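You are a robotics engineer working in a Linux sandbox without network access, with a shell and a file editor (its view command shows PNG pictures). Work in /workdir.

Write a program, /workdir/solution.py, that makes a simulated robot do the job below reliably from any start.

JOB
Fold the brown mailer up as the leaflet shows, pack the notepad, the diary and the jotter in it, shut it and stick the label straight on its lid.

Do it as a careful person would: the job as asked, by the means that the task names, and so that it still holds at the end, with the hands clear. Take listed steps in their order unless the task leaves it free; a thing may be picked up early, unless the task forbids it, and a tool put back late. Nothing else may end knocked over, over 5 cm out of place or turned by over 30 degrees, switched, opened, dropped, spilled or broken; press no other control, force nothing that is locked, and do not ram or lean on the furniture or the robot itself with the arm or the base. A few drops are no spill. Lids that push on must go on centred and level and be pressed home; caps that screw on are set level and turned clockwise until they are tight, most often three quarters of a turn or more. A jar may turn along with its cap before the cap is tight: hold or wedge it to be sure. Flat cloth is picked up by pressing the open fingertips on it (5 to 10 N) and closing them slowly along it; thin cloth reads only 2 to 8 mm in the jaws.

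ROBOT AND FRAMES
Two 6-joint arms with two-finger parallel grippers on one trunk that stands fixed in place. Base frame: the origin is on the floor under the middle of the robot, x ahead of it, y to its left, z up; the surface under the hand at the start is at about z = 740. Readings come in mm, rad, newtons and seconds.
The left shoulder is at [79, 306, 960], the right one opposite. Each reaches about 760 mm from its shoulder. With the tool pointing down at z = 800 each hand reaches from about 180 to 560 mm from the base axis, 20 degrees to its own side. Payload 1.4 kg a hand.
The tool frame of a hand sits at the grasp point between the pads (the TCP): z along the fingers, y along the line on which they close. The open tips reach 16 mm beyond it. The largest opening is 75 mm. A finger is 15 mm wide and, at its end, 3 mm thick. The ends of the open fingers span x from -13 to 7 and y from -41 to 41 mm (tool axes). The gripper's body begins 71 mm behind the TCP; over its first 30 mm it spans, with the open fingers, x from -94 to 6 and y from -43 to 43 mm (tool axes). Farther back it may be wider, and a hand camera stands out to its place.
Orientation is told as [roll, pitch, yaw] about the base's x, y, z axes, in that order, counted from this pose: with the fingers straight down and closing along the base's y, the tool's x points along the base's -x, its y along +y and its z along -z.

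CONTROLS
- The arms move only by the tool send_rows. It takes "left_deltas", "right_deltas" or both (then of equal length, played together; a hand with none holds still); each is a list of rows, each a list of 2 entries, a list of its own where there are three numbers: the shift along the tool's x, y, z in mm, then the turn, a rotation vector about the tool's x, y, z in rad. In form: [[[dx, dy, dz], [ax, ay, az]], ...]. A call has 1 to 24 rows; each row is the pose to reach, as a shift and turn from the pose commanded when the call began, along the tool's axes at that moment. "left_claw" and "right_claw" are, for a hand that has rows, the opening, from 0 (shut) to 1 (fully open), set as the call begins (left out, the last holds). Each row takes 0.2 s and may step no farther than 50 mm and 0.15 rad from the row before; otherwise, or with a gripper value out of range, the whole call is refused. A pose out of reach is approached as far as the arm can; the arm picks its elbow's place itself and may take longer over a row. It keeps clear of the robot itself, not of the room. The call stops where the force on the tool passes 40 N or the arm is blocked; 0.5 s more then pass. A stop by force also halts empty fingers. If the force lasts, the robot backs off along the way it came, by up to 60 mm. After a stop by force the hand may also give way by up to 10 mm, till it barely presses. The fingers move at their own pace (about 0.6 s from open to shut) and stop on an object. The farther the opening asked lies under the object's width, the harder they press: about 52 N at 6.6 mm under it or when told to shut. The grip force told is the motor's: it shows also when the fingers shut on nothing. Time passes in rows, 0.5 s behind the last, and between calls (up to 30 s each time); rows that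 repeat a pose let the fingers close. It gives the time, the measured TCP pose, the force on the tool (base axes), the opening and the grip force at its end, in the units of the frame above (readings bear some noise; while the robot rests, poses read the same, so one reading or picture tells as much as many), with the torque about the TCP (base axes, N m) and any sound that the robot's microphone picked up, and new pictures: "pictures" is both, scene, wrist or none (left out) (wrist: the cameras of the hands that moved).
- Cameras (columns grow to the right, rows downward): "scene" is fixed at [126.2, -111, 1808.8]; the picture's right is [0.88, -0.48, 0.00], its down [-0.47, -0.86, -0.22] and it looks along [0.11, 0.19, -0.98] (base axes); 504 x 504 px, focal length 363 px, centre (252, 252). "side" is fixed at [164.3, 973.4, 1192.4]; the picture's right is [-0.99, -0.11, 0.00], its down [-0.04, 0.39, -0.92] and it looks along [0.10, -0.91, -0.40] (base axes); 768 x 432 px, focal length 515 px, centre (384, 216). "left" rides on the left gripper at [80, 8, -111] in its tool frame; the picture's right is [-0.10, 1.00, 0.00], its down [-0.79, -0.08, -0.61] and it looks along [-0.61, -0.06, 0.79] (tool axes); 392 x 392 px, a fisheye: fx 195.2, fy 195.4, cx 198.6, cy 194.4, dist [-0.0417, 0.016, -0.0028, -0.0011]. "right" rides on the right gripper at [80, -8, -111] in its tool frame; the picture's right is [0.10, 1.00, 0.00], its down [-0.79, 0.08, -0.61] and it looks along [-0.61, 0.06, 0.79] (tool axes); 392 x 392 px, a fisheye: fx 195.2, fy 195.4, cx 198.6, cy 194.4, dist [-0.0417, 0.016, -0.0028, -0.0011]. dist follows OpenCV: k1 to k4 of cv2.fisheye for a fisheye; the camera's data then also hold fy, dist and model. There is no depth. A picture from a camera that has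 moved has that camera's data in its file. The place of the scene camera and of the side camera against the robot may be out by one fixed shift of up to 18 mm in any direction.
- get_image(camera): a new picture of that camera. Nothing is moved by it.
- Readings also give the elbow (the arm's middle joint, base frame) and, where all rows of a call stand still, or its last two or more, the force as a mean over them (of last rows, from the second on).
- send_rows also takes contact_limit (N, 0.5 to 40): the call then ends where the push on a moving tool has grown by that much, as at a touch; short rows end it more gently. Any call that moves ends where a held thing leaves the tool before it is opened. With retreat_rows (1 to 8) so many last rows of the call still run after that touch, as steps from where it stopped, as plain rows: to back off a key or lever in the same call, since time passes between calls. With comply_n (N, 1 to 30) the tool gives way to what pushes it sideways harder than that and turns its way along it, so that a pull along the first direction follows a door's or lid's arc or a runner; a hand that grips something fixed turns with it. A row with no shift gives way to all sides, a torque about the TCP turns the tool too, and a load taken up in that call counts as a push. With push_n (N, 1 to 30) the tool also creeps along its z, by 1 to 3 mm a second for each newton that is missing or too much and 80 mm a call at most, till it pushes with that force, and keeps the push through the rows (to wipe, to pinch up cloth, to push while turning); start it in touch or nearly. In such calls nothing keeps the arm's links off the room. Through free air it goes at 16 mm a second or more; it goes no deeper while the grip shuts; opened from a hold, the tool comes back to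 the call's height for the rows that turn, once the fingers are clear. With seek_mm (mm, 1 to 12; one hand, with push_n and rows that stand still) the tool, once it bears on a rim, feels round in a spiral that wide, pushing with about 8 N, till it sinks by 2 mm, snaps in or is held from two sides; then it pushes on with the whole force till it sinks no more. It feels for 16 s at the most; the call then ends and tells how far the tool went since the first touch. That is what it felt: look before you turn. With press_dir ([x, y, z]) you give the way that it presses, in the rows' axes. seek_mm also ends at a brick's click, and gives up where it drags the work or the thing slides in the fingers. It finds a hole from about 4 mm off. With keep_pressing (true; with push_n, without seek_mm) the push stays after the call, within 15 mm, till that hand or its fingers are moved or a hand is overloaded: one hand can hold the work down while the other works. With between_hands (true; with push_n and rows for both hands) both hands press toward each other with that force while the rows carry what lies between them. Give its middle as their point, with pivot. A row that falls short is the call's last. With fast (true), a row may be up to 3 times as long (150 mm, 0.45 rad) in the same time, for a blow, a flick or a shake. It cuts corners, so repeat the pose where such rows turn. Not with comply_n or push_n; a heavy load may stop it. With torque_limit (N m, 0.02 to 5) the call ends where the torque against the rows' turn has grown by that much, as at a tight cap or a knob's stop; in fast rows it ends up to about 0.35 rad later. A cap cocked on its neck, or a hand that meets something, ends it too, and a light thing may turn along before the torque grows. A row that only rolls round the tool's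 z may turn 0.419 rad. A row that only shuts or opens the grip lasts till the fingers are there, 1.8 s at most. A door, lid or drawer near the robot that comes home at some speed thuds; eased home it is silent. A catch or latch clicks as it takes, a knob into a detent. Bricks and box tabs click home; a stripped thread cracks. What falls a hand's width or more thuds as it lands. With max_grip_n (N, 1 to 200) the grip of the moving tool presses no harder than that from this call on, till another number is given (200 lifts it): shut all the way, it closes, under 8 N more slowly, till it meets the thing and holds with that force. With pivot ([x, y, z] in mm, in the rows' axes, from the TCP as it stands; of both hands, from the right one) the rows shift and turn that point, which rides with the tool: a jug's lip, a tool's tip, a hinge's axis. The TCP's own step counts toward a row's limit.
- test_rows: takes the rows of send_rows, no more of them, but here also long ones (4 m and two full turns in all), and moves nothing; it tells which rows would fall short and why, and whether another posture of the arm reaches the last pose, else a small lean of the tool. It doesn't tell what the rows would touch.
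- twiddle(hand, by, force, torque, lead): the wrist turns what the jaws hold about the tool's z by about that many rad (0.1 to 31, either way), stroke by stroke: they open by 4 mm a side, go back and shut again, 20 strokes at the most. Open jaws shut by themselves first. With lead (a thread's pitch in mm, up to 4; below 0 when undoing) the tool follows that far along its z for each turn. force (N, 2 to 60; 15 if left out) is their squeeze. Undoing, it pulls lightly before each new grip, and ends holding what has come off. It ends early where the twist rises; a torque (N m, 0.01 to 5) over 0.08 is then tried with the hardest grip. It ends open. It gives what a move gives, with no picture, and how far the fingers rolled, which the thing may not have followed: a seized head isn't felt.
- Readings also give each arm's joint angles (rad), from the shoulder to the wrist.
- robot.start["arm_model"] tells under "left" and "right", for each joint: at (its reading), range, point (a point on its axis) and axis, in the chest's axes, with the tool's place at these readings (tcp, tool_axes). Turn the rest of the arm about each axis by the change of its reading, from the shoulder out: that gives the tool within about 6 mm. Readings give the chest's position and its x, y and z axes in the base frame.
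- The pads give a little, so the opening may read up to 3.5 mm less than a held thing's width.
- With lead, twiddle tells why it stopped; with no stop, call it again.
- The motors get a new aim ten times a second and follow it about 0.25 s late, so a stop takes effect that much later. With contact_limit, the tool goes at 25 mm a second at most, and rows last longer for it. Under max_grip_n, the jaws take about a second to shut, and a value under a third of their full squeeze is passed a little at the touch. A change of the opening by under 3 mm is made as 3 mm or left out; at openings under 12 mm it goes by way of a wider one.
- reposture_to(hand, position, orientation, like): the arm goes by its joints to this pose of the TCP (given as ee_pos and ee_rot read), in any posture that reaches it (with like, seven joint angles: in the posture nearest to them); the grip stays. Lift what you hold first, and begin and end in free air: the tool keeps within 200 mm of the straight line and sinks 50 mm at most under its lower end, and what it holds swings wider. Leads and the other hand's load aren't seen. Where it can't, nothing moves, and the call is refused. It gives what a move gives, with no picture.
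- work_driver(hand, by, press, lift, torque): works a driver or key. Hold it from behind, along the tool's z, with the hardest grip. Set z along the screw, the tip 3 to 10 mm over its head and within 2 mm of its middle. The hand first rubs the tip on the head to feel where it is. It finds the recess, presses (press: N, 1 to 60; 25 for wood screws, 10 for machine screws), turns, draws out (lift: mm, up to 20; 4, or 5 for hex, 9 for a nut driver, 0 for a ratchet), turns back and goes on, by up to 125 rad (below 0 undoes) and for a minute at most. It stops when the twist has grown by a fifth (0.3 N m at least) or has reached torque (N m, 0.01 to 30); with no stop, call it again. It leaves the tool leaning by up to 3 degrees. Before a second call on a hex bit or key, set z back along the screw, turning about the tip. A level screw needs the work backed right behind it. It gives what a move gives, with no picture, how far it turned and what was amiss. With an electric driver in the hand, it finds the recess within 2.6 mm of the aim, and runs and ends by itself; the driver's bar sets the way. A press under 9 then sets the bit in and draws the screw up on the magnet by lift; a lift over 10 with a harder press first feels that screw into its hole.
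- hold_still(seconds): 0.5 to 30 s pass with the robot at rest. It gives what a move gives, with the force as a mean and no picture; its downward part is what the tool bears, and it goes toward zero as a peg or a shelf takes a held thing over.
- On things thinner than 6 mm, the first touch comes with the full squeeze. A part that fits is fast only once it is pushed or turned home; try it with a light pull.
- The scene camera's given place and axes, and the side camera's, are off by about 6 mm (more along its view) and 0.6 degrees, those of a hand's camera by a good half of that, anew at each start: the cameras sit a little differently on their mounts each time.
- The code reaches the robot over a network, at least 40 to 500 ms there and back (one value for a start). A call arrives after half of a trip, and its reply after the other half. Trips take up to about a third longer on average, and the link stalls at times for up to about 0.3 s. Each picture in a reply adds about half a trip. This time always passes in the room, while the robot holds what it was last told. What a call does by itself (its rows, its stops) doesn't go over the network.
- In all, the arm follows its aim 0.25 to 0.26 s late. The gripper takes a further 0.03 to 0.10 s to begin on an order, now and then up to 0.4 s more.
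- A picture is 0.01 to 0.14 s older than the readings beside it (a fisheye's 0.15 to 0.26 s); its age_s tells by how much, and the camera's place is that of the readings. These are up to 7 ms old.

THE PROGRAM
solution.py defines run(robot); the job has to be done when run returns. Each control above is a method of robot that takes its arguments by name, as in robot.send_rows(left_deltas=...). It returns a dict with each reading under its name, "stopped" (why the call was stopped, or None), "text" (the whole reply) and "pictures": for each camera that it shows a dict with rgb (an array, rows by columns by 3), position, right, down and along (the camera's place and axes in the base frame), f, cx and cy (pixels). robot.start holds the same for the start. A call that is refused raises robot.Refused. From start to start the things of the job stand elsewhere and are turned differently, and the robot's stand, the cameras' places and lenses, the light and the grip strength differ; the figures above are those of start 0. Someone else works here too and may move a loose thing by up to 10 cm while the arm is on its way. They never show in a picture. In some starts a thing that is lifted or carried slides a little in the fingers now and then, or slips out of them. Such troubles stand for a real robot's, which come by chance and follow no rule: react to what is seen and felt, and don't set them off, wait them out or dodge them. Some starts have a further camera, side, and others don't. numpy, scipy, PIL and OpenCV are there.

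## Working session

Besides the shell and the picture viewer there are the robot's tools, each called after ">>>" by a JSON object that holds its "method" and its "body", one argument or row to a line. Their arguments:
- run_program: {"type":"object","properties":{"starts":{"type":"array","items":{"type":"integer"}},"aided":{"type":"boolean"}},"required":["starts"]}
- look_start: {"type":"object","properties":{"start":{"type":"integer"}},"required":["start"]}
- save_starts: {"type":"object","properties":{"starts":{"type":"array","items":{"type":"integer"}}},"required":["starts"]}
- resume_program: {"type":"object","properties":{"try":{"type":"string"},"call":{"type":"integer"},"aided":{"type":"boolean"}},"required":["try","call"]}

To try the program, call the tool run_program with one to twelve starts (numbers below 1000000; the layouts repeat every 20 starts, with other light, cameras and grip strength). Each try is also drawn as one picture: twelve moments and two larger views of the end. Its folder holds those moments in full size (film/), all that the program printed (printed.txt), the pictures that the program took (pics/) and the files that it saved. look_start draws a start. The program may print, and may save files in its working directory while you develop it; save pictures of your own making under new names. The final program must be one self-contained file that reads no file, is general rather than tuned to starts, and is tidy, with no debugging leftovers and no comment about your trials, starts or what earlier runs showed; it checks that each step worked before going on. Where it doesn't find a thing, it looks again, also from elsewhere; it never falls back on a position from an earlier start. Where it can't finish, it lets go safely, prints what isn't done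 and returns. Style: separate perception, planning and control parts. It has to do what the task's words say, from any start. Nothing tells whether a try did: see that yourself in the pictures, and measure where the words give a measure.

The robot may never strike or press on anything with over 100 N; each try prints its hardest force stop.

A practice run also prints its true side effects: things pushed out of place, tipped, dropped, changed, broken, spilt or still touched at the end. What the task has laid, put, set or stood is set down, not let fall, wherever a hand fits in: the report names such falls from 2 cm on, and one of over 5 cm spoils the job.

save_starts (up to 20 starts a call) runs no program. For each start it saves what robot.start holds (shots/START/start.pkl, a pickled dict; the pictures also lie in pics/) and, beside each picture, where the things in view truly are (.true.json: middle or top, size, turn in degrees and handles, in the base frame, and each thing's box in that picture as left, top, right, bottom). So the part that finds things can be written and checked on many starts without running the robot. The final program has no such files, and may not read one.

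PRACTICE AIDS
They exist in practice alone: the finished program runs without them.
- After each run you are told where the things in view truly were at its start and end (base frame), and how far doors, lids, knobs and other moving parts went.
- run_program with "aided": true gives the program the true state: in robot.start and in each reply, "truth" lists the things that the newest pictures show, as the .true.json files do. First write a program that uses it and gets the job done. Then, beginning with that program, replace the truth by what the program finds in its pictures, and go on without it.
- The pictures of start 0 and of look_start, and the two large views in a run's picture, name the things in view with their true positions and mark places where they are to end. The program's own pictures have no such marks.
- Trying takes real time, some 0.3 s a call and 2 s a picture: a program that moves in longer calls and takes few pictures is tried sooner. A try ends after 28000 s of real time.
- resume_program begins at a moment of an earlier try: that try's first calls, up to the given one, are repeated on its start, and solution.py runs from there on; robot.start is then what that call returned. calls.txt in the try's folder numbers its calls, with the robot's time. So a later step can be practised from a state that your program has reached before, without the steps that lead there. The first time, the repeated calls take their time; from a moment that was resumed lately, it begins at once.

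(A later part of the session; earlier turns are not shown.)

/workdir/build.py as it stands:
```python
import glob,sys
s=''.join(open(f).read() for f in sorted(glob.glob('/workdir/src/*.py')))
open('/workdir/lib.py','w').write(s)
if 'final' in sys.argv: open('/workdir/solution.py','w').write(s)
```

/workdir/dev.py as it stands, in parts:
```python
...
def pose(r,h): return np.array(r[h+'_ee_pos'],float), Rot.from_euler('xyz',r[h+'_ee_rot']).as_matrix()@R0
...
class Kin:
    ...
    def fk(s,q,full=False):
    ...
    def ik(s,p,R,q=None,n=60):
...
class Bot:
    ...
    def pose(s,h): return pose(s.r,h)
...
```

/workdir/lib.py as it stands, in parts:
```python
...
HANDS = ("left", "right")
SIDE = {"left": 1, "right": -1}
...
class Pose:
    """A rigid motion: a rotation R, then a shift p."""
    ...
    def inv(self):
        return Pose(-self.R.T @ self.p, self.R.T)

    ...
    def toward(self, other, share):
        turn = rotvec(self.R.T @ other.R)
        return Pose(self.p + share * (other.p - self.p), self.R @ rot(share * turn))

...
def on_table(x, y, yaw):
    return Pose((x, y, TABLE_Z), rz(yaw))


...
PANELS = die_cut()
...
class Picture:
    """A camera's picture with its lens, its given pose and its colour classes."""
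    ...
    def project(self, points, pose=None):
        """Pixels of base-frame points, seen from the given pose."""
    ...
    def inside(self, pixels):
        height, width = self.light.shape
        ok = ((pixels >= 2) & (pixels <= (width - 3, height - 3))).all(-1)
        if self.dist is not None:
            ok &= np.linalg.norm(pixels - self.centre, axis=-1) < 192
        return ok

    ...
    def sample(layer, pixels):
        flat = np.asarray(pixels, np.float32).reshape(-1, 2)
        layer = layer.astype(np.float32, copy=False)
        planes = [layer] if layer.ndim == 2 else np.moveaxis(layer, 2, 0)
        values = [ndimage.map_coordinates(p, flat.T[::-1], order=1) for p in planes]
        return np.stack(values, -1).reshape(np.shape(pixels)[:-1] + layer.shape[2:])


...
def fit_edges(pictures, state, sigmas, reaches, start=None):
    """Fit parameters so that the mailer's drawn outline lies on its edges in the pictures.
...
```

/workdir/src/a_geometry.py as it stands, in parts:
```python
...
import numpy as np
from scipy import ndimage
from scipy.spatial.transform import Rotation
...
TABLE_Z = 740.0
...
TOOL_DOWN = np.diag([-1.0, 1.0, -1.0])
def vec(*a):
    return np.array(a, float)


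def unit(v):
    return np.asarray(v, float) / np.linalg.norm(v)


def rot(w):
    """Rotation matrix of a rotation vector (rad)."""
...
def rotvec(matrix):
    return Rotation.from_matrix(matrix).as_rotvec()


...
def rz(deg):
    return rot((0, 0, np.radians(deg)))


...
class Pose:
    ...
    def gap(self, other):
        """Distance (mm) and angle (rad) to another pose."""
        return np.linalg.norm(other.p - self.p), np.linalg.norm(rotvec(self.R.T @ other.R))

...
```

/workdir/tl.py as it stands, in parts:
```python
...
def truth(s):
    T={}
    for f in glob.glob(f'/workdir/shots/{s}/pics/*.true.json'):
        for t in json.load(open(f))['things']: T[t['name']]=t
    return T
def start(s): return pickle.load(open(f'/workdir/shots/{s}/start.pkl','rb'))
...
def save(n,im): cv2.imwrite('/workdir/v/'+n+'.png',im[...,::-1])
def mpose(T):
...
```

```bash
cd /workdir
cat > t3.py <<'E'
from tl import *
from lib import *
import dev
s=4; D=pickle.load(open('runs/008_start4/cal.pkl','rb'))['data']; st0=start(s)
for h in HANDS:
    K=dev.Kin(st0,h); prev=None; X=[];Y=[];Y2=[]
    mount=Pose((80,8*SIDE[h],-111),None)
    dd=[d for d in D if d['h']==h]
    m0=Pose(*dev.pose(st0,h)).inv()@Picture(h,st0['pictures'][h]).pose
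    print(h,'mount',m0.p.round(2),m0.R.T.round(4).tolist())
    for d in dd:
        c=Pose(*d['cmd']); qc,_=K.ik(c.p,c.R); qr,_=K.ik(*dev.pose(d['read'],h)); t=Picture(h,d['pic']).pose@m0.inv(); q2,_=K.ik(t.p,t.R)
        if prev is not None:
            b=prev.toward(c,.85); qb,_=K.ik(b.p,b.R); X.append(qc-qb); Y.append(np.degrees(qr-qc)); Y2.append(np.degrees(q2-qc))
        prev=c
    X=np.array(X)
    for YY in (np.array(Y),np.array(Y2)):
        o=[]
        for i in range(6):
            A=np.c_[np.ones(len(X)),np.tanh(X[:,i]/.01)]; w=np.linalg.lstsq(A,YY[:,i],rcond=None)[0]; o.append(f"{w[0]:.2f}{w[1]:+.2f}s ({YY[:,i].std():.2f}->{(YY[:,i]-A@w).std():.2f})")
        print('  ',' | '.join(o))
# plate: overlay candidate box on side pictures
ims=[]
for s in (0,10,17,14):
    d=start(s); p=Picture('side',d['pictures']['side']); im=p.rgb.copy()
    for z in (805,865):
      for a,b in (((150,-420),(150,420)),((150,420),(-110,420)),((150,-420),(-110,-420))):
        q=p.project([[*a,z],[*b,z]]).astype(int); cv2.line(im,tuple(q[0].tolist()),tuple(q[1].tolist()),(255,0,255),1)
    ims.append(im[140:])
save('a',np.vstack([np.hstack(ims[:2]),np.hstack(ims[2:])]))
E
python3 t3.py
```

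```text
left mount [  80.41    7.31 -110.35] [[-0.0973, 0.9953, 0.0], [-0.7874, -0.0769, -0.6116], [-0.6087, -0.0595, 0.7912]]
   -0.05-0.30s (0.29->0.11) | 0.11-0.68s (0.67->0.23) | 0.04-0.52s (0.53->0.25) | 0.07-0.35s (0.41->0.23) | 0.08-0.40s (0.39->0.15) | 0.02-0.40s (0.42->0.18)
   -0.02-0.29s (0.29->0.11) | 0.09-0.69s (0.68->0.24) | 0.08-0.53s (0.56->0.29) | 0.04-0.35s (0.41->0.23) | 0.06-0.40s (0.39->0.14) | 0.06-0.40s (0.41->0.17)
right mount [  80.38   -8.87 -112.53] [[0.0969, 0.9953, -0.0003], [-0.7876, 0.0765, -0.6114], [-0.6085, 0.0595, 0.7913]]
   0.02-0.22s (0.23->0.12) | -0.02-0.81s (0.81->0.25) | 0.07-0.58s (0.59->0.24) | 0.05-0.47s (0.50->0.22) | 0.06-0.47s (0.47->0.14) | 0.00-0.40s (0.43->0.18)
   0.06-0.22s (0.24->0.12) | -0.08-0.79s (0.80->0.26) | 0.10-0.57s (0.65->0.36) | 0.04-0.50s (0.52->0.21) | 0.08-0.48s (0.48->0.15) | 0.00-0.40s (0.43->0.19)
```

View /workdir/v/a.png

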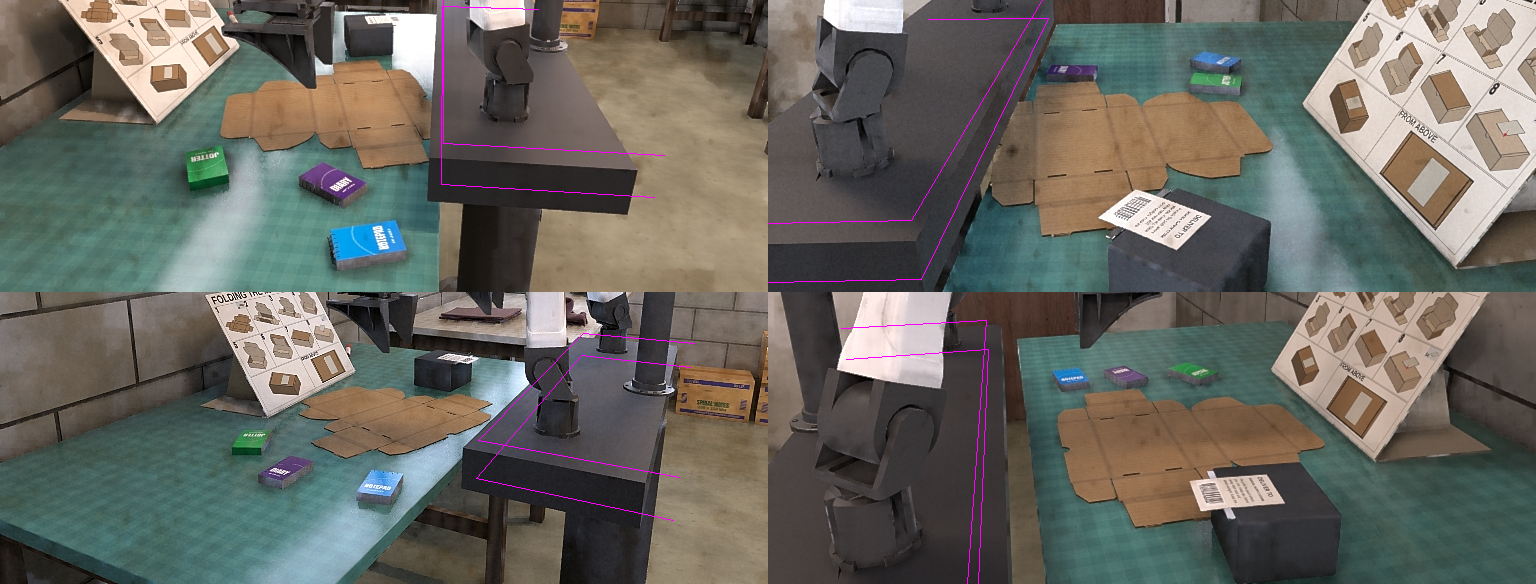

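```bash
cd /workdir
cat > t4.py <<'E'
from tl import *
from lib import *
ims=[]
for s in range(20):
    d=start(s); M=mpose(truth(s)); p=Picture('scene',d['pictures']['scene']); k=.3
    Y,X=np.meshgrid(np.arange(600,-600,-1/k),np.arange(950,80,-1/k))
    q=p.project(np.stack([X,Y,0*X+740],-1)).astype(np.float32); im=cv2.remap(p.rgb,q[...,0],q[...,1],cv2.INTER_LINEAR)
    f=lambda P:np.round(np.c_[(600-P[:,1])*k,(950-P[:,0])*k]).astype(np.int32)
    for n,P in PANELS.items():
        o=np.array(P[3]); cv2.polylines(im,[f(on_table(380,0,0)(np.c_[o,0*o[:,0]]))],True,(255,0,255),1)
    cv2.putText(im,str(s),(3,14),0,.5,(255,255,0),1); ims.append(im)
save('a',np.vstack([np.hstack(ims[i:i+5]) for i in range(0,20,5)]))
E
python3 t4.py
```

```text
(no output)
```

View /workdir/v/a.png

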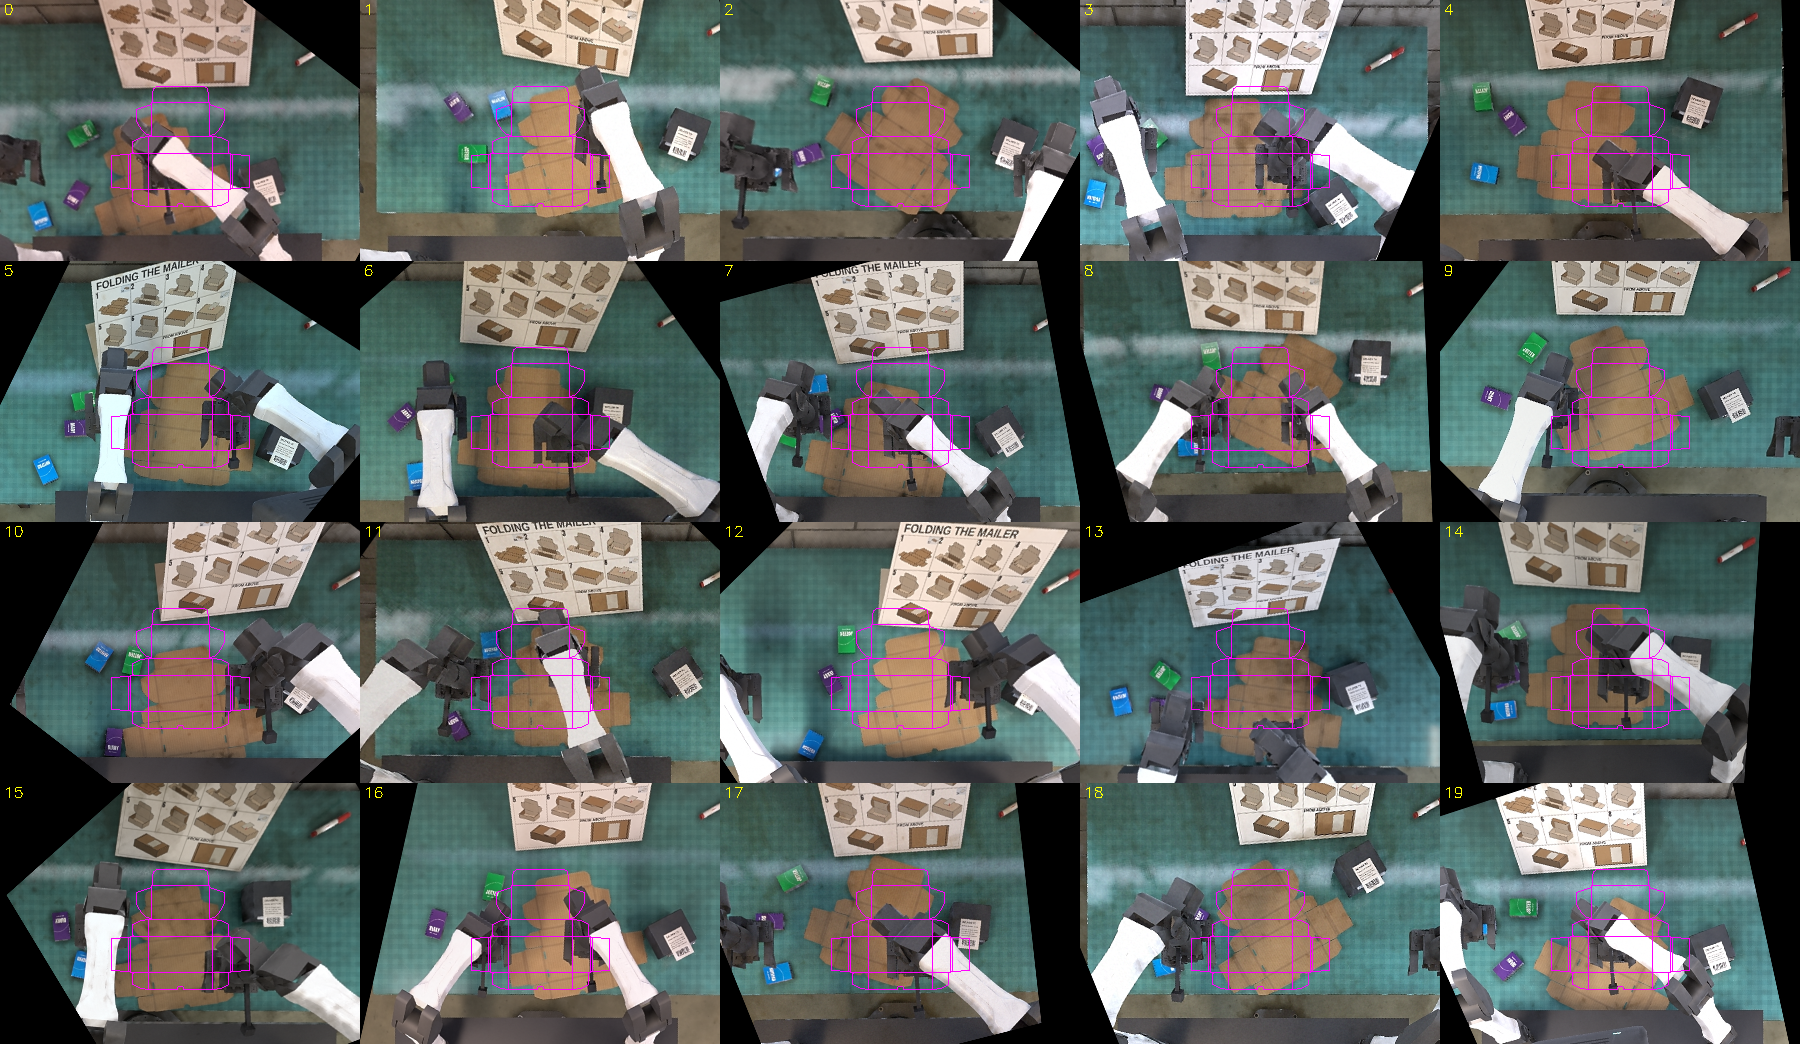

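```bash
cd /workdir
cat > t5.py <<'E'
from tl import *
from lib import *
import dev
s=4; D=pickle.load(open('runs/008_start4/cal.pkl','rb'))['data']; st0=start(s)
for h in HANDS:
    K=dev.Kin(st0,h); A=[];B=[]
    for d in D:
        if d['h']!=h: continue
        c=Pose(*d['cmd']); qc,_=K.ik(c.p,c.R); qr,_=K.ik(*dev.pose(d['read'],h)); p,R,pts,axs=K.fk(qr,True)
        J=np.c_[np.cross(axs,p-pts)/1000,axs]; A.append(qr-qc); B.append(J@np.r_[d['read'][h+'_ft_force'],d['read'][h+'_moment']])
    A=np.array(A);B=np.array(B)
    print(h,[(np.polyfit(A[:,i],B[:,i],1).round(1).tolist(),round(float(np.corrcoef(A[:,i],B[:,i])[0,1]),2)) for i in range(6)])
for s in (0,3,7,12):
    st0=start(s)
    print([(Pose(*dev.pose(st0,h)).inv()@Picture(h,st0['pictures'][h]).pose).p.round(1).tolist() for h in HANDS])
E
python3 t5.py; grep -h STOP runs/006*/log.txt
```

```text
left [([36.6, -0.0], 0.42), ([-20.6, 0.0], -0.58), ([113.3, 0.1], 0.84), ([-73.6, 0.2], -0.62), ([-5.3, 0.0], -0.17), ([5.3, 0.0], 0.32)]
right [([36.8, 0.0], 0.29), ([-28.3, 0.1], -0.61), ([129.9, 0.0], 0.92), ([-80.1, 0.3], -0.65), ([4.5, 0.0], 0.2), ([-0.1, -0.0], -0.01)]
[[80.8, 7.8, -110.6], [81.0, -7.8, -111.8]]
[[79.6, 8.5, -110.4], [79.7, -6.9, -112.5]]
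[[79.8, 7.9, -110.4], [79.3, -7.5, -112.0]]
[[81.1, 7.9, -110.8], [80.9, -8.4, -111.6]]
  STOP stopped in row 3 (left hand): the force on the tool passed its limit at 40 N (the readings are from after the stop); the commanded pose is now the measured one
```

```bash
cd /workdir; cat > src/b_arm.py <<'E'


# =============================================================================
# The arm's model
# =============================================================================

JOINTS = [0, 1, 3, 4, 5, 6]                                  # the third listed joint is a dummy
STIFFNESS = vec(80, 80, 80, 12, 12, 12)                      # N m / rad
FRICTION = np.radians([0.26, 0.75, 0.55, 0.42, 0.44, 0.40])  # how far a moving joint trails its aim
TIP = vec(2, 0, 16)                                          # the shut fingertips in the tool's frame
FULL_OPENING = 75.0


def camera_mount(hand):
    s = SIDE[hand]
    axes = np.column_stack([(-0.097 * s, 0.9953, 0), (-0.7875, -0.0767 * s, -0.6115), (-0.6086, -0.0595 * s, 0.7913)])
    return Pose((80.3, 7.9 * s, -111.3), Rotation.from_matrix(axes).as_matrix())


def nudge(x):
    """A small rigid motion from three shifts and three turns."""
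    return Pose(x[:3], rot(np.radians(x[3:6])))


class ArmModel:
    """Kinematics of one arm, as its motors tell it and, after calibration, as it truly is.

    errors: joint offsets (6), camera mount (6), arm base (6), sag under gravity (5).
    """

    ERROR_MEAN = np.r_[np.zeros(16), -0.8, 0, 0.05, 0.04, 0.25, 0.5, 0.4]
    ERROR_SIGMA = np.r_[[1.5] * 6, [3.0] * 3, [0.4] * 3, [4.0] * 3, 1.0, 1.5, 0.5, 0.03, 0.05, 0.15, 0.4, 0.3]

    def __init__(self, start, hand):
        model = start["arm_model"][hand]
        chest = Pose(start["chest position"], np.array(start["chest axes"], float).T)
        self.at = np.array(model["at"])[JOINTS]
        self.low, self.high = np.array(model["range"])[JOINTS].T
        self.points = chest(np.array(model["point"])[JOINTS])
        self.axes = np.array([unit(a) for a in np.array(model["axis"])[JOINTS]]) @ chest.R.T
        self.home = chest @ Pose(model["tcp"], Rotation.from_matrix(np.array(model["tool_axes"]).T).as_matrix())
        self.mount = camera_mount(hand)
        self.errors = self.ERROR_MEAN.copy()

    def chain(self, q):
        """The tool's pose, and a point on and the direction of each joint's axis."""
        R, shift = np.eye(3), np.zeros(3)
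        points, axes = np.empty((6, 3)), np.empty((6, 3))
        for i in range(6):
            points[i], axes[i] = R @ self.points[i] + shift, R @ self.axes[i]
            R = R @ rot(self.axes[i] * (q[i] - self.at[i]))
            shift = points[i] - R @ self.points[i]
        return Pose(shift, R) @ self.home, points, axes

    def told(self, q):
        return self.chain(q)[0]

    def gravity_torque(self, q):
        tool, points, axes = self.chain(q)
        centres = np.array([points[0], (points[1] + points[2]) / 2, (points[2] + points[3]) / 2,
                            points[4], points[5], tool((-40, 0, -85))])
        weights = np.triu(np.ones((6, 6))) * vec(0, 1.3, 1.0, 0.45, 0.4, 0.7) * 9.81e-3
        lever = weights @ centres - weights.sum(1)[:, None] * points
        return lever[:, 0] * axes[:, 1] - lever[:, 1] * axes[:, 0]

    def true(self, q, errors=None, torque=None):
        e = self.errors if errors is None else errors
        torque = self.gravity_torque(q) if torque is None else torque
        sag = np.r_[0, e[18:22] * torque[1:5], e[22] * np.tanh(torque[5] / 0.05)]
        base = Pose(self.points[0]) @ nudge(e[12:18]) @ Pose(-self.points[0])
        return base @ self.told(q + np.radians(e[:6] + sag))

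    def camera(self, q, errors=None, torque=None):
        e = self.errors if errors is None else errors
        return self.true(q, e, torque) @ self.mount @ nudge(e[6:12])

    def solve(self, target, seed, forward=None, margin=0.0):
        """Joint angles that bring the tool to a pose, and what is left over (mm)."""
        q = np.array(seed, float)
        for _ in range(40):
            tool, points, axes = self.chain(q)
            now = forward(q) if forward else tool
            miss = np.r_[target.p - now.p, 200 * rotvec(target.R @ now.R.T)]
            if np.linalg.norm(miss) < 0.05:
                break
            J = np.hstack([np.cross(axes, tool.p - points), 200 * axes]).T
            step = J.T @ np.linalg.solve(J @ J.T + 25 * np.eye(6), miss)
            q = np.clip(q + step * min(1.0, 0.4 / np.abs(step).max()), self.low + margin, self.high - margin)
        return q, np.linalg.norm(miss)

    def give(self, q, point, force):
        """How far the soft joints must be aimed beyond q to push with this force at a tool point."""
        tool, points, axes = self.chain(q)
        return np.cross(axes, tool(point) - points) @ force * 1e-3 / STIFFNESS


def hand_axes(yaw=0.0, forward=0.0, left=0.0):
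    """The tool turned by yaw about the vertical, its fingers then swung forward and to the left."""
    swing = np.radians(vec(left, -forward, 0))
    return rot(swing) @ rz(yaw) @ TOOL_DOWN


class Aim:
    """Where a point of the tool shall be, how the tool is turned, and what force it shall exert there."""

    def __init__(self, place, R, force=(0, 0, 0), point=TIP):
        self.place, self.R = np.array(place, float), R
        self.force, self.point = np.array(force, float), np.array(point, float)

    @property
    def pose(self):
        return Pose(self.place - self.R @ self.point, self.R)

    def toward(self, other, share):
        here = Pose(self.pose(other.point), self.R).toward(Pose(other.place, other.R), share)
        return Aim(here.p, here.R, self.force + share * (other.force - self.force), other.point)

    def shifted(self, d, force=None):
        return Aim(self.place + d, self.R, self.force if force is None else force, self.point)
E
cat > src/e_control.py <<'E'


# =============================================================================
# Control
# =============================================================================

class Failed(Exception):
    """A step did not work."""


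class Blocked(Failed):
    """A move was stopped or fell short."""


class Arm:
    """One arm's state: what was read last, what is aimed at and what was commanded for it."""

    def __init__(self, start, hand):
        self.hand = hand
        self.model = ArmModel(start, hand)
        self.q = self.model.at.copy()
        self.read(start)
        self.restart()

    def read(self, reply):
        h = self.hand
        R = Rotation.from_euler("xyz", reply[f"{h}_ee_rot"]).as_matrix() @ TOOL_DOWN
        self.reading = Pose(reply[f"{h}_ee_pos"], R)
        self.q = self.model.solve(self.reading, np.array(reply[f"{h}_joint angles"])[JOINTS])[0]
        self.width = reply[f"{h}_width"]
        self.force = np.array(reply[f"{h}_ft_force"], float)

    def restart(self):
        """Take the arm's present place as its aim and its command."""
        self.command = self.reading
        self.aim_q, self.slack = self.q.copy(), np.zeros(6)
        self.aim = Aim(self.tip(), self.pose.R)

    @property
    def pose(self):
        return self.model.true(self.q)

    def tip(self, point=TIP):
        return self.pose(point)

    def commands(self, aims):
        """For each aim: the joints it needs, the lead against their friction, and the pose to command."""
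        q, slack, out = self.aim_q, self.slack, []
        for aim in aims:
            new, miss = self.model.solve(aim.pose, q, self.model.true, margin=0.02)
            if miss > 3:
                raise Blocked(f"the {self.hand} hand cannot reach {aim.place.round()}")
            slack = np.clip(slack + (new - q) / np.radians(0.2), -1, 1)
            q = new
            joints = q + FRICTION * slack + self.model.give(q, aim.point, aim.force)
            out.append((aim, q, slack, self.model.told(np.clip(joints, self.model.low, self.model.high))))
        return out


class Rig:
    """Both arms, moved by true poses and forces."""

    ROW_TIME, ROW_SHIFT, ROW_TURN, ROWS = 0.2, 48.0, 0.145, 24

    def __init__(self, robot):
        self.robot = robot
        self.arms = {hand: Arm(robot.start, hand) for hand in HANDS}
        self.cameras = set(robot.start["pictures"])
        self.heard = ""

    def __getitem__(self, hand):
        return self.arms[hand]

    def picture(self, camera):
        return Picture(camera, self.robot.get_image(camera=camera)["pictures"][camera])

    def move(self, paths, speed=200.0, claws=None, rest=0, **options):
        """Run the hands together through their lists of aims; claws are openings in mm."""
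        paths = {h: p if isinstance(p, list) else [p] for h, p in paths.items()}
        rows = self._rows(paths, speed)
        plan = {h: self[h].commands(aims + aims[-1:] * rest) for h, aims in rows.items()}
        self._send(plan, claws or {}, options)

    def grip(self, hand, opening, rows=3, **options):
        arm = self[hand]
        self._send({hand: [(arm.aim, arm.aim_q, arm.slack, arm.command)] * rows}, {hand: opening}, options)

    def settle(self, hands, tolerance=1.0, tries=3):
        """Work off what friction has left between hands in free air and their aims."""
        for attempt in range(tries):
            plan = {}
            for arm in (self[h] for h in hands):
                if np.linalg.norm(arm.tip(arm.aim.point) - arm.aim.place) < tolerance:
                    continue
                left = arm.aim_q - arm.q
                ahead = arm.model.solve(arm.command, arm.q)[0] - arm.q
                lead = np.where(np.sign(ahead) == np.sign(left), np.abs(ahead), 0.9 * FRICTION)
                lead = np.clip(lead, 0.7 * FRICTION, 2.0 * FRICTION) * np.sign(left)
                lead = np.where(np.abs(left) > np.radians(0.07), lead, 0.0)
                plan[arm.hand] = [(arm.aim, arm.aim_q, np.clip(lead / FRICTION, -1, 1),
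                                   arm.model.told(arm.aim_q + lead))] * 2
            if not plan:
                return
            self._send(plan, {}, {})

    def _rows(self, paths, speed):
        rows = {h: [] for h in paths}
        now = {h: self[h].aim for h in paths}
        for leg in range(max(map(len, paths.values()))):
            goals = {h: path[min(leg, len(path) - 1)] for h, path in paths.items()}
            count = 1
            for h, goal in goals.items():
                shift, turn = Pose(now[h].pose(goal.point), now[h].R).gap(Pose(goal.place, goal.R))
                count = max(count, shift / min(speed * self.ROW_TIME, 40.0), turn / 0.12,
                            np.linalg.norm(goal.force - now[h].force) / 3.0)
            count = int(np.ceil(count))
            for h, goal in goals.items():
                rows[h] += [now[h].toward(goal, (i + 1) / count) for i in range(count)]
            now = goals
        return rows

    def _split_long_rows(self, plan):
        last = {h: self[h].command for h in plan}
        out = {h: [] for h in plan}
        for row in zip(*plan.values()):
            row = dict(zip(plan, row))
            gaps = np.array([last[h].gap(row[h][3]) for h in plan])
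            count = max(1, int(np.ceil((gaps / (self.ROW_SHIFT, self.ROW_TURN)).max())))
            for h in plan:
                out[h] += [row[h][:3] + (last[h].toward(row[h][3], (i + 1) / count),) for i in range(count)]
                last[h] = row[h][3]
        return out

    def _send(self, plan, claws, options):
        plan = self._split_long_rows(plan)
        self.heard = ""
        for first in range(0, len(next(iter(plan.values()))), self.ROWS):
            call = dict(options)
            for h, rows in plan.items():
                steps = [self[h].command.inv() @ row[3] for row in rows[first:first + self.ROWS]]
                call[f"{h}_deltas"] = [[s.p.tolist(), rotvec(s.R).tolist()] for s in steps]
                if h in claws:
                    call[f"{h}_claw"] = float(np.clip(claws[h] / FULL_OPENING, 0, 1))
            reply = self.robot.send_rows(**call)
            self.heard += reply["text"]
            for arm in self.arms.values():
                arm.read(reply)
            if reply["stopped"] or "out of reach" in reply["text"]:
                for h in plan:
                    self[h].restart()
                raise Blocked(reply["stopped"] or re.search(r".*out of reach.*", reply["text"]).group())
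            for h, rows in plan.items():
                arm = self[h]
                arm.aim, arm.aim_q, arm.slack, arm.command = rows[first:first + self.ROWS][-1]
E
cat > src/d_scene.py <<'E'


def table_grid(step, x_range=(100, 860), y_range=(-660, 700), z=TABLE_Z):
    xs, ys = np.arange(*x_range, step), np.arange(*y_range, step)
    X, Y = np.meshgrid(xs, ys, indexing="ij")
    return np.stack([X, Y, np.full(X.shape, z)], -1).astype(float)


def from_above(picture, layer, grid, camera=None):
    """A layer of a picture as it lies on a level grid; zero where the picture shows nothing."""
    pixels = picture.project(grid, camera)
    return picture.sample(layer, pixels) * picture.inside(pixels)


def find_blank(pictures):
    """The flat blank's rough pose: where its outline best covers card and is ringed by table."""
    step, half = 4.0, 80
    grid = table_grid(step, (-150, 900), (-700, 700))
    evidence = sum(from_above(p, p.card.astype(np.float32) - p.table, grid) for p in pictures).astype(np.float32)
    best = (-np.inf, None)
    for yaw in np.arange(-60, 60.1, 2.0):
        stencil = np.zeros((2 * half + 1,) * 2, np.uint8)
        for _, _, _, outline in PANELS.values():
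            cells = np.array(outline) @ rz(yaw)[:2, :2].T / step + half
            cv2.fillPoly(stencil, [np.round(cells[:, ::-1] * 8).astype(np.int32)], 1, shift=3)
        ringed = 2.0 * stencil - cv2.dilate(stencil, np.ones((13, 13), np.uint8))
        score = cv2.matchTemplate(evidence, ringed.astype(np.float32), cv2.TM_CCORR) / stencil.sum()
        i, j = np.unravel_index(score.argmax(), score.shape)
        if score[i, j] > best[0]:
            best = (score[i, j], on_table(*grid[i + half, j + half, :2], yaw))
    return best[1] if best[0] > 0.4 else None


def locate_camera(picture, camera, mailer):
    """A camera's pose in the flat blank's frame, with its covariance; None if too little is seen."""
    def state(x):
        return [Pose(camera.p + x[:3], rot(np.radians(x[3:])) @ camera.R)], mailer, {}

    x, covariance, matched, drawn = fit_edges([picture], state, [15] * 3 + [4] * 3, [24, 16, 10, 6, 3, 2, 2])
    if matched < max(90, 0.4 * drawn):
        return None
    return mailer.inv() @ state(x)[0][0], covariance + np.diag([0.15] * 3 + [0.004] * 3)


class Calibration:
    """Finds the arms' errors, the fixed cameras' poses and the blank's pose from views of the flat blank."""

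    FIXED_SIGMA = vec(11, 11, 12, 0.6, 0.6, 0.6)

    def __init__(self, models, mailer):
        self.models, self.mailer = models, mailer
        self.views, self.fixed = [], {}

    def joints(self, picture):
        """The joint readings at which a hand camera's picture was taken."""
        model = self.models[picture.name]
        return model.solve(picture.pose @ model.mount.inv(), model.at)[0]

    def camera(self, picture):
        if picture.name in self.models:
            return self.models[picture.name].camera(self.joints(picture))
        return self.fixed.get(picture.name, picture.pose)

    def add(self, picture):
        found = locate_camera(picture, self.camera(picture), self.mailer)
        if found:
            q = self.joints(picture) if picture.name in self.models else None
            torque = None if q is None else self.models[picture.name].gravity_torque(q)
            self.views.append((picture.name, picture.pose, q, torque, found[0], np.linalg.cholesky(found[1])))
            self._solve()
        return found is not None

    def _solve(self):
        count = len(ArmModel.ERROR_MEAN)

        def errors(x, hand):
            first = 3 + count * HANDS.index(hand)
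            return ArmModel.ERROR_MEAN + ArmModel.ERROR_SIGMA * x[first:first + count]

        def residuals(x):
            mailer, out = on_table(*x[:3]), [x[3:]]
            for name, given, q, torque, local, root in self.views:
                seen = mailer @ local
                expected = given if q is None else self.models[name].camera(q, errors(x, name), torque)
                miss = np.r_[expected.p - seen.p, np.degrees(rotvec(expected.R @ seen.R.T))]
                miss = miss / self.FIXED_SIGMA if q is None else np.linalg.solve(root, miss)
                out.append(miss / (1 + miss @ miss / 25) ** 0.25)
            return np.concatenate(out)

        x = np.r_[self.mailer.p[:2], self.mailer.yaw, np.concatenate(
            [(self.models[h].errors - ArmModel.ERROR_MEAN) / ArmModel.ERROR_SIGMA for h in HANDS])]
        x = least_squares(residuals, x, method="lm", xtol=1e-4, ftol=1e-4).x
        self.mailer = on_table(*x[:3])
        for hand in HANDS:
            self.models[hand].errors = errors(x, hand)
        self.fixed = {name: self.mailer @ local for name, _, q, _, local, _ in self.views if q is None}
E
sed -i 's/^from scipy import ndimage/from scipy import ndimage\nfrom scipy.optimize import least_squares/' src/a_geometry.py
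python3 build.py; cat > t6.py <<'E'
from tl import *
from lib import *
import time,dev
for s in range(20):
    d=start(s); M=mpose(truth(s)); t=time.time()
    b=find_blank([Picture(c,d['pictures'][c]) for c in ('scene','left','right')])
    print(s,None if b is None else ((b.p-M.p)[:2].round().tolist(),round(b.yaw-M.yaw)),end='; ')
s=4; C=pickle.load(open('runs/008_start4/cal.pkl','rb')); D=C['data']; st0=start(s); M=mpose(truth(s))
ms={h:ArmModel(st0,h) for h in HANDS}; sc=Picture('scene',C['scene']['scene'])
cal=Calibration(ms,find_blank([sc])); print(cal.add(sc),cal.add(Picture('side',C['side']['side'])))
pics=[Picture(d['h'],d['pic']) for d in D]
loc=[locate_camera(p,p.pose,M) for p in pics]
for i in range(12):
    t=time.time(); cal.add(pics[i]); cal.add(pics[30+i]); E=[]
    if i in(0,1,3,5,7,11):
        for p,l in list(zip(pics,loc))[12:30]+list(zip(pics,loc))[42:]:
            if l is None: continue
            m=ms[p.name]; tipc=(m.mount@nudge(m.errors[6:12])).inv()(TIP); E.append((cal.mailer.inv()@cal.camera(p))(tipc)-l[0](tipc))
        print(i,(cal.mailer.p-M.p).round(1),round(cal.mailer.yaw-M.yaw,1),np.sqrt(np.mean(np.square(E),0)).round(2),[ms[h].errors[6:9].round(1).tolist() for h in HANDS],round(time.time()-t,1))
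E
python3 t6.py
```

```text
0 ([11.0, 1.0], 1); 1 ([-2.0, 18.0], 1); 2 ([7.0, 3.0], -2); 3 ([-3.0, 5.0], 1); 4 ([-7.0, 9.0], -1); 5 ([-3.0, 5.0], 3); 6 ([-2.0, 1.0], 0); 7 ([-7.0, -9.0], 0); 8 ([-8.0, -12.0], -1); 9 ([13.0, -8.0], 1); 10 ([-3.0, -5.0], -1); 11 ([-1.0, -2.0], 0); 12 ([-4.0, 18.0], 1); 13 ([-11.0, 6.0], -1); 14 ([2.0, -1.0], 4); 15 ([-0.0, -5.0], 2); 16 ([4.0, 11.0], 0); 17 ([1.0, 5.0], 0); 18 ([-1.0, -10.0], -2); 19 ([11.0, -11.0], 0); True True
0 [-1.  -1.1  0. ] -0.1 [2.16 3.11 1.63] [[-1.0, -1.1, 0.2], [0.6, 0.1, 0.2]] 1.2
1 [ 1.8 -1.6  0. ] -0.1 [1.67 1.74 1.43] [[-0.2, 0.0, -0.8], [3.1, -0.7, 0.4]] 1.6
3 [-1.4 -1.   0. ] -0.0 [1.16 1.44 1.17] [[0.5, 1.8, -1.3], [3.4, 1.2, -1.1]] 2.3
5 [-2.2 -1.7  0. ] 0.0 [1.13 1.47 1.09] [[0.1, 2.1, -1.2], [3.7, 1.6, -1.4]] 1.8
7 [-0.7 -2.1  0. ] -0.0 [1.02 1.13 0.78] [[-0.2, 1.6, -1.9], [3.5, 0.9, -1.9]] 2.6
11 [-0.5 -1.8  0. ] -0.1 [1.   1.17 0.71] [[-0.6, 1.8, -2.1], [3.6, 0.6, -1.6]] 3.4
```

```bash
cd /workdir
cat > src/g_job.py <<'E'


# =============================================================================
# The job
# =============================================================================

class Job:
    def __init__(self, robot):
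        self.rig = Rig(robot)
        self.calibration = None
        self.box = None
        self.folds = {}

    def aim(self, hand, u, v, z, yaw=0.0, forward=0.0, inward=0.0, force=(0, 0, 0), point=TIP):
        """An aim in the mailer's frame, told for the left hand and mirrored for the right."""
        s = SIDE[hand]
        mirror = vec(1, s, 1)
        return Aim(self.box(mirror * (u, v, z)), self.box.R @ hand_axes(s * yaw, forward, -s * inward),
                   self.box.R @ (mirror * force), mirror * point)

    def survey(self):
        rig = self.rig
        self.box = on_table(340, 0, 0)
        rig.move({h: self.aim(h, -20, 340, 200) for h in HANDS})
        blank = find_blank([rig.picture(c) for c in ("scene", "left", "right")])
        self.calibration = Calibration({h: rig[h].model for h in HANDS}, blank)
        for camera in rig.cameras - set(HANDS):
            self.calibration.add(rig.picture(camera))
        self.box = on_table(340, 0.6 * blank.p[1], 0)
        for view in ((0, 150, 130, 0, 0, 0), (-20, 130, 110, -70, 0, 35), (70, 130, 110, -25, 25, 20),
                     (10, 130, 100, 30, 0, 40), (-30, 190, 110, -50, -10, 5), (30, 100, 100, 0, 10, 15)):
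            rig.move({h: self.aim(h, *view) for h in HANDS}, rest=1)
            for hand in HANDS:
                self.calibration.add(rig.picture(hand))
        self.box = self.calibration.mailer
E
cat > harness.py <<'E'
import sys,pickle,glob,cv2,os,time,numpy as np
import lib
from lib import *
class Rec:
    """dev wrapper: counts calls, logs, keeps pictures with truth"""
    def __init__(s,robot,n=0,verbose=True):
        s.rb=robot; s.start=robot.start; s.Refused=robot.Refused; s.n=n; s.T={}; s.job=None; s.verbose=verbose; s.tag=''
    def _do(s,name,kw):
        r=getattr(s.rb,name)(**kw); s.n+=1; s.last=r
        for c,p in (r.get('pictures') or {}).items():
            cv2.imwrite(f'pics/p{s.n:03d}{s.tag}_{c}.png',p['rgb'][...,::-1])
            pickle.dump(dict(pic=p,truth=r.get('truth'),box=getattr(s.job,'box',None),folds=dict(getattr(s.job,'folds',{}))),open(f'pics/p{s.n:03d}_{c}.pkl','wb'))
        if r.get('pictures'):
            for t in r.get('truth') or []: s.T[t['name']]=dict(t,n=s.n)
        if name=='send_rows':
            ex=[l for l in r['text'].split('\n') if l and not l.startswith(('time_s','left_','right_','chest','stops so far')) and 'allow a turn' not in l]
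            if ex: print(f'   [{s.n}]',' | '.join(ex)[:260])
        return r
    def __getattr__(s,name): return lambda **kw:s._do(name,kw)
def setup(robot,resume=None):
    sys.stdout=open('log.txt','w',buffering=1); np.set_printoptions(precision=1,suppress=True,linewidth=200)
    if resume:
        n,job=pickle.load(open(glob.glob(f'/workdir/runs/{resume[0]}*/ck_{resume[1]}.pkl')[0],'rb')); rec=Rec(robot,n); job.rig.robot=rec
        off=np.linalg.norm(np.array(robot.start['left_ee_pos'])-job.rig['left'].reading.p) if 'left_ee_pos' in robot.start else -1
        print('resumed at',n,'off',round(off,1))
    else:
        rec=Rec(robot); job=Job(rec)
    rec.job=job
    return job,rec
def ck(job,name):
    rec=job.rig.robot; job.rig.robot=None; pickle.dump((rec.n,job),open(f'ck_{name}.pkl','wb')); job.rig.robot=rec; print('CK',name,rec.n)
def show(job,tag='',hands=HANDS):
    o=[]
    for h in hands:
        a=job.rig[h]; B=job.box.inv(); t=B(a.tip(a.aim.point))
        o.append(f"{h[0]} {t} e{t-B(a.aim.place)} r{np.degrees(a.pose.gap(a.aim.pose)[1]):.0f} F{job.box.R.T@a.force} w{a.width:.0f}")
    print(f' [{job.rig.robot.n}] {tag}',' | '.join(o))
SH={'front wall':'front','back wall':'back','lid':'lid'}
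for h in HANDS:
    for a,b in (('front ear','front ear'),('back ear','back ear'),('outer wall','outer'),('wall top','top'),('inner wall','inner'),('lid wing','wing')): SH[f'{h} {a}']=f'{h} {b}'
def tfolds(truth): return {SH.get(t['name'][13:],'tuck' if 'now' in t else None):t['now'] for t in truth or [] if 'now' in t}
def brief(f): return ' '.join(f"{n if ' ' not in n else n[0].upper()+''.join(w[0] for w in n.split()[1:])}={a:.0f}" for n,a in sorted(f.items()) if abs(a)>.6)
def snap(job,tag,cams=('side',)):
    rec=job.rig.robot; rec.tag='_'+tag; T=[]
    for c in cams: T+=rec.get_image(camera=c).get('truth') or []
    rec.tag=''; m=[t for t in T if t['name']=='brown mailer']
    print(f'  TRUE[{rec.n}] {tag}',(m[-1]['centre'],m[-1]['yaw']+90,m[-1]['tilt']) if m else '',brief(tfolds(T)))
    if m: rec.box=on_table(*m[-1]['centre'][:2],m[-1]['yaw']+90)
    return tfolds(T)
E
python3 build.py; cat > solution.py <<'E'
import sys
sys.path.insert(0,'/workdir')
from harness import *
def run(robot):
    job,rec=setup(robot); rig=job.rig
    job.survey(); print(job.box.p,job.box.yaw); ck(job,'survey')
    h='left'; rig.move({'right':job.aim('right',-40,350,200)}); data=[]
    for w,ori in ((0,(0,0,0)),(0,(0,20,0)),(0,(0,40,0)),(0,(-20,0,0)),(0,(-90,0,-15)),(0,(-90,0,50)),(0,(0,0,20)),(0,(0,0,45)),(75,(0,0,20)),(75,(0,0,50))):
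        pt=TIP+(0,w/2,0)
        rig.move({h:job.aim(h,10,70,20,*ori,point=pt)},claws={h:w}); show(job,'above',[h]); rig.settle([h]); show(job,'settled',[h])
        rig.move({h:job.aim(h,10,70,7,*ori,point=pt)},speed=60)
        rig.move({h:job.aim(h,10,70,3,*ori,point=pt,force=(0,0,-5))},speed=15,rest=1); show(job,f'touch {w} {ori}',[h])
        p=rig.picture(h); c=locate_camera(p,job.calibration.camera(p),job.box); m=rig[h].model
        if c: print('     by picture',(c[0]@(m.mount@nudge(m.errors[6:12])).inv())(pt))
        if ori in((0,0,0),(0,0,20)) and w==0:
            for F in ((0,0,-20),(0,-5,-20),(0,5,-20),(5,0,-20),(-5,0,-20)):
                rig.move({h:job.aim(h,10,70,3,*ori,point=pt,force=F)},rest=1); show(job,f'F {F}',[h])
        rig.move({h:[job.aim(h,10,70,3,*ori,point=pt),job.aim(h,10,70,25,*ori,point=pt)]})
    snap(job,'end')
E
```

```text
(no output)
```

>>> {"method": "run_program", "body": {
  "starts": [4],
  "aided": true
}}

```text
start 4: the program ran to its end; ended at 126 s after 105 calls; force stops 0; side effects: none; picture: runs/009_start4/film.png
truly, at the start (base frame, mm): brown mailer middle [401.0, 107.0, 741.0], turned -95.0 degrees; notepad middle [380.0, 444.0, 748.0], turned 79.0 degrees; brown mailer inside top [405.0, 107.0, 743.0], turned -95.0 degrees; diary middle [557.0, 352.0, 748.0], turned 38.0 degrees; jotter middle [635.0, 451.0, 748.0], turned 5.0 degrees; label middle [559.0, -234.0, 815.0], turned -109.0 degrees; brown mailer right front ear middle [304.0, -16.0, 741.0], turned to -0.0 degrees (shut 90.0, open 0.0); brown mailer front wall middle [314.0, 115.0, 741.0], turned to 0.0 degrees (shut 90.0, open 0.0); brown mailer right outer wall middle [390.0, -30.0, 741.0], turned to 0.0 degrees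 (shut 90.0, open 0.0); brown mailer right wall top middle [387.0, -62.0, 741.0], turned to 0.0 degrees (shut 90.0, open 0.0); brown mailer right inner wall middle [384.0, -94.0, 741.0], turned to 0.0 degrees (shut 90.0, open 0.0); brown mailer right back ear middle [477.0, -31.0, 741.0], turned to 0.0 degrees (shut 90.0, open 0.0); brown mailer back wall middle [489.0, 100.0, 741.0], turned to -0.0 degrees (shut 90.0, open 0.0); brown mailer left front ear middle [326.0, 245.0, 741.0], turned to -0.0 degrees (shut 90.0, open 0.0); brown mailer left outer wall middle [413.0, 244.0, 741.0], turned to 0.0 degrees (shut 90.0, open 0.0); brown mailer right lid wing middle [566.0, -26.0, 741.0], turned to 0.0 degrees (shut 90.0, open 0.0)
truly, at the end (base frame, mm): brown mailer middle [402.0, 107.0, 741.0], turned -95.0 degrees; notepad middle [380.0, 444.0, 748.0], turned 79.0 degrees; brown mailer inside top [406.0, 107.0, 743.0], turned -95.0 degrees; diary middle [557.0, 352.0, 748.0], turned 38.0 degrees; jotter middle [635.0, 451.0, 748.0], turned 5.0 degrees; label middle [559.0, -234.0, 815.0], turned -109.0 degrees; brown mailer left outer wall middle [414.0, 244.0, 742.0], turned to 0.0 degrees (shut 90.0, open 0.0); brown mailer back wall middle [490.0, 99.0, 741.0], turned to -0.0 degrees (shut 90.0, open 0.0); brown mailer left back ear middle [500.0, 230.0, 742.0], turned to 0.0 degrees (shut 90.0, open 0.0); brown mailer left wall top middle [417.0, 276.0, 742.0], turned to -0.0 degrees (shut 90.0, open 0.0); brown mailer front wall middle [315.0, 114.0, 742.0], turned to 0.0 degrees (shut 90.0, open 0.0); brown mailer left front ear middle [327.0, 245.0, 742.0], turned to 0.0 degrees (shut 90.0, open 0.0); brown mailer left inner wall middle [419.0, 308.0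, 742.0], turned to -0.0 degrees (shut 90.0, open 0.0); brown mailer lid middle [576.0, 92.0, 742.0], turned to 0.0 degrees (shut 90.0, open 0.0); brown mailer left lid wing middle [587.0, 210.0, 742.0], turned to 0.0 degrees (shut 90.0, open 0.0); brown mailer right outer wall middle [390.0, -30.0, 742.0], turned to 0.0 degrees (shut 90.0, open 0.0)
truly, parts that move: brown mailer right front ear turns from 90 (shut) to 0 (open) degrees: -0 at the start, -0 to -0 on the way, -0 at the end; brown mailer front wall turns from 90 (shut) to 0 (open) degrees: 0 at the start, 0 to 0 on the way, 0 at the end; brown mailer right outer wall turns from 90 (shut) to 0 (open) degrees: 0 at the start, 0 to 0 on the way, 0 at the end; brown mailer right wall top turns from 90 (shut) to 0 (open) degrees: 0 at the start, 0 to 0 on the way, 0 at the end; brown mailer right inner wall turns from 90 (shut) to 0 (open) degrees: 0 at the start, 0 to 0 on the way, 0 at the end; brown mailer right back ear turns from 90 (shut) to 0 (open) degrees: 0 at the start, 0 to 0 on the way, 0 at the end; brown mailer back wall turns from 90 (shut) to 0 (open) degrees: -0 at the start, -0 to -0 on the way, -0 at the end; brown mailer left front ear turns from 90 (shut) to 0 (open) degrees: -0 at the start, -0 to -0 on the way, 0 at the end
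```

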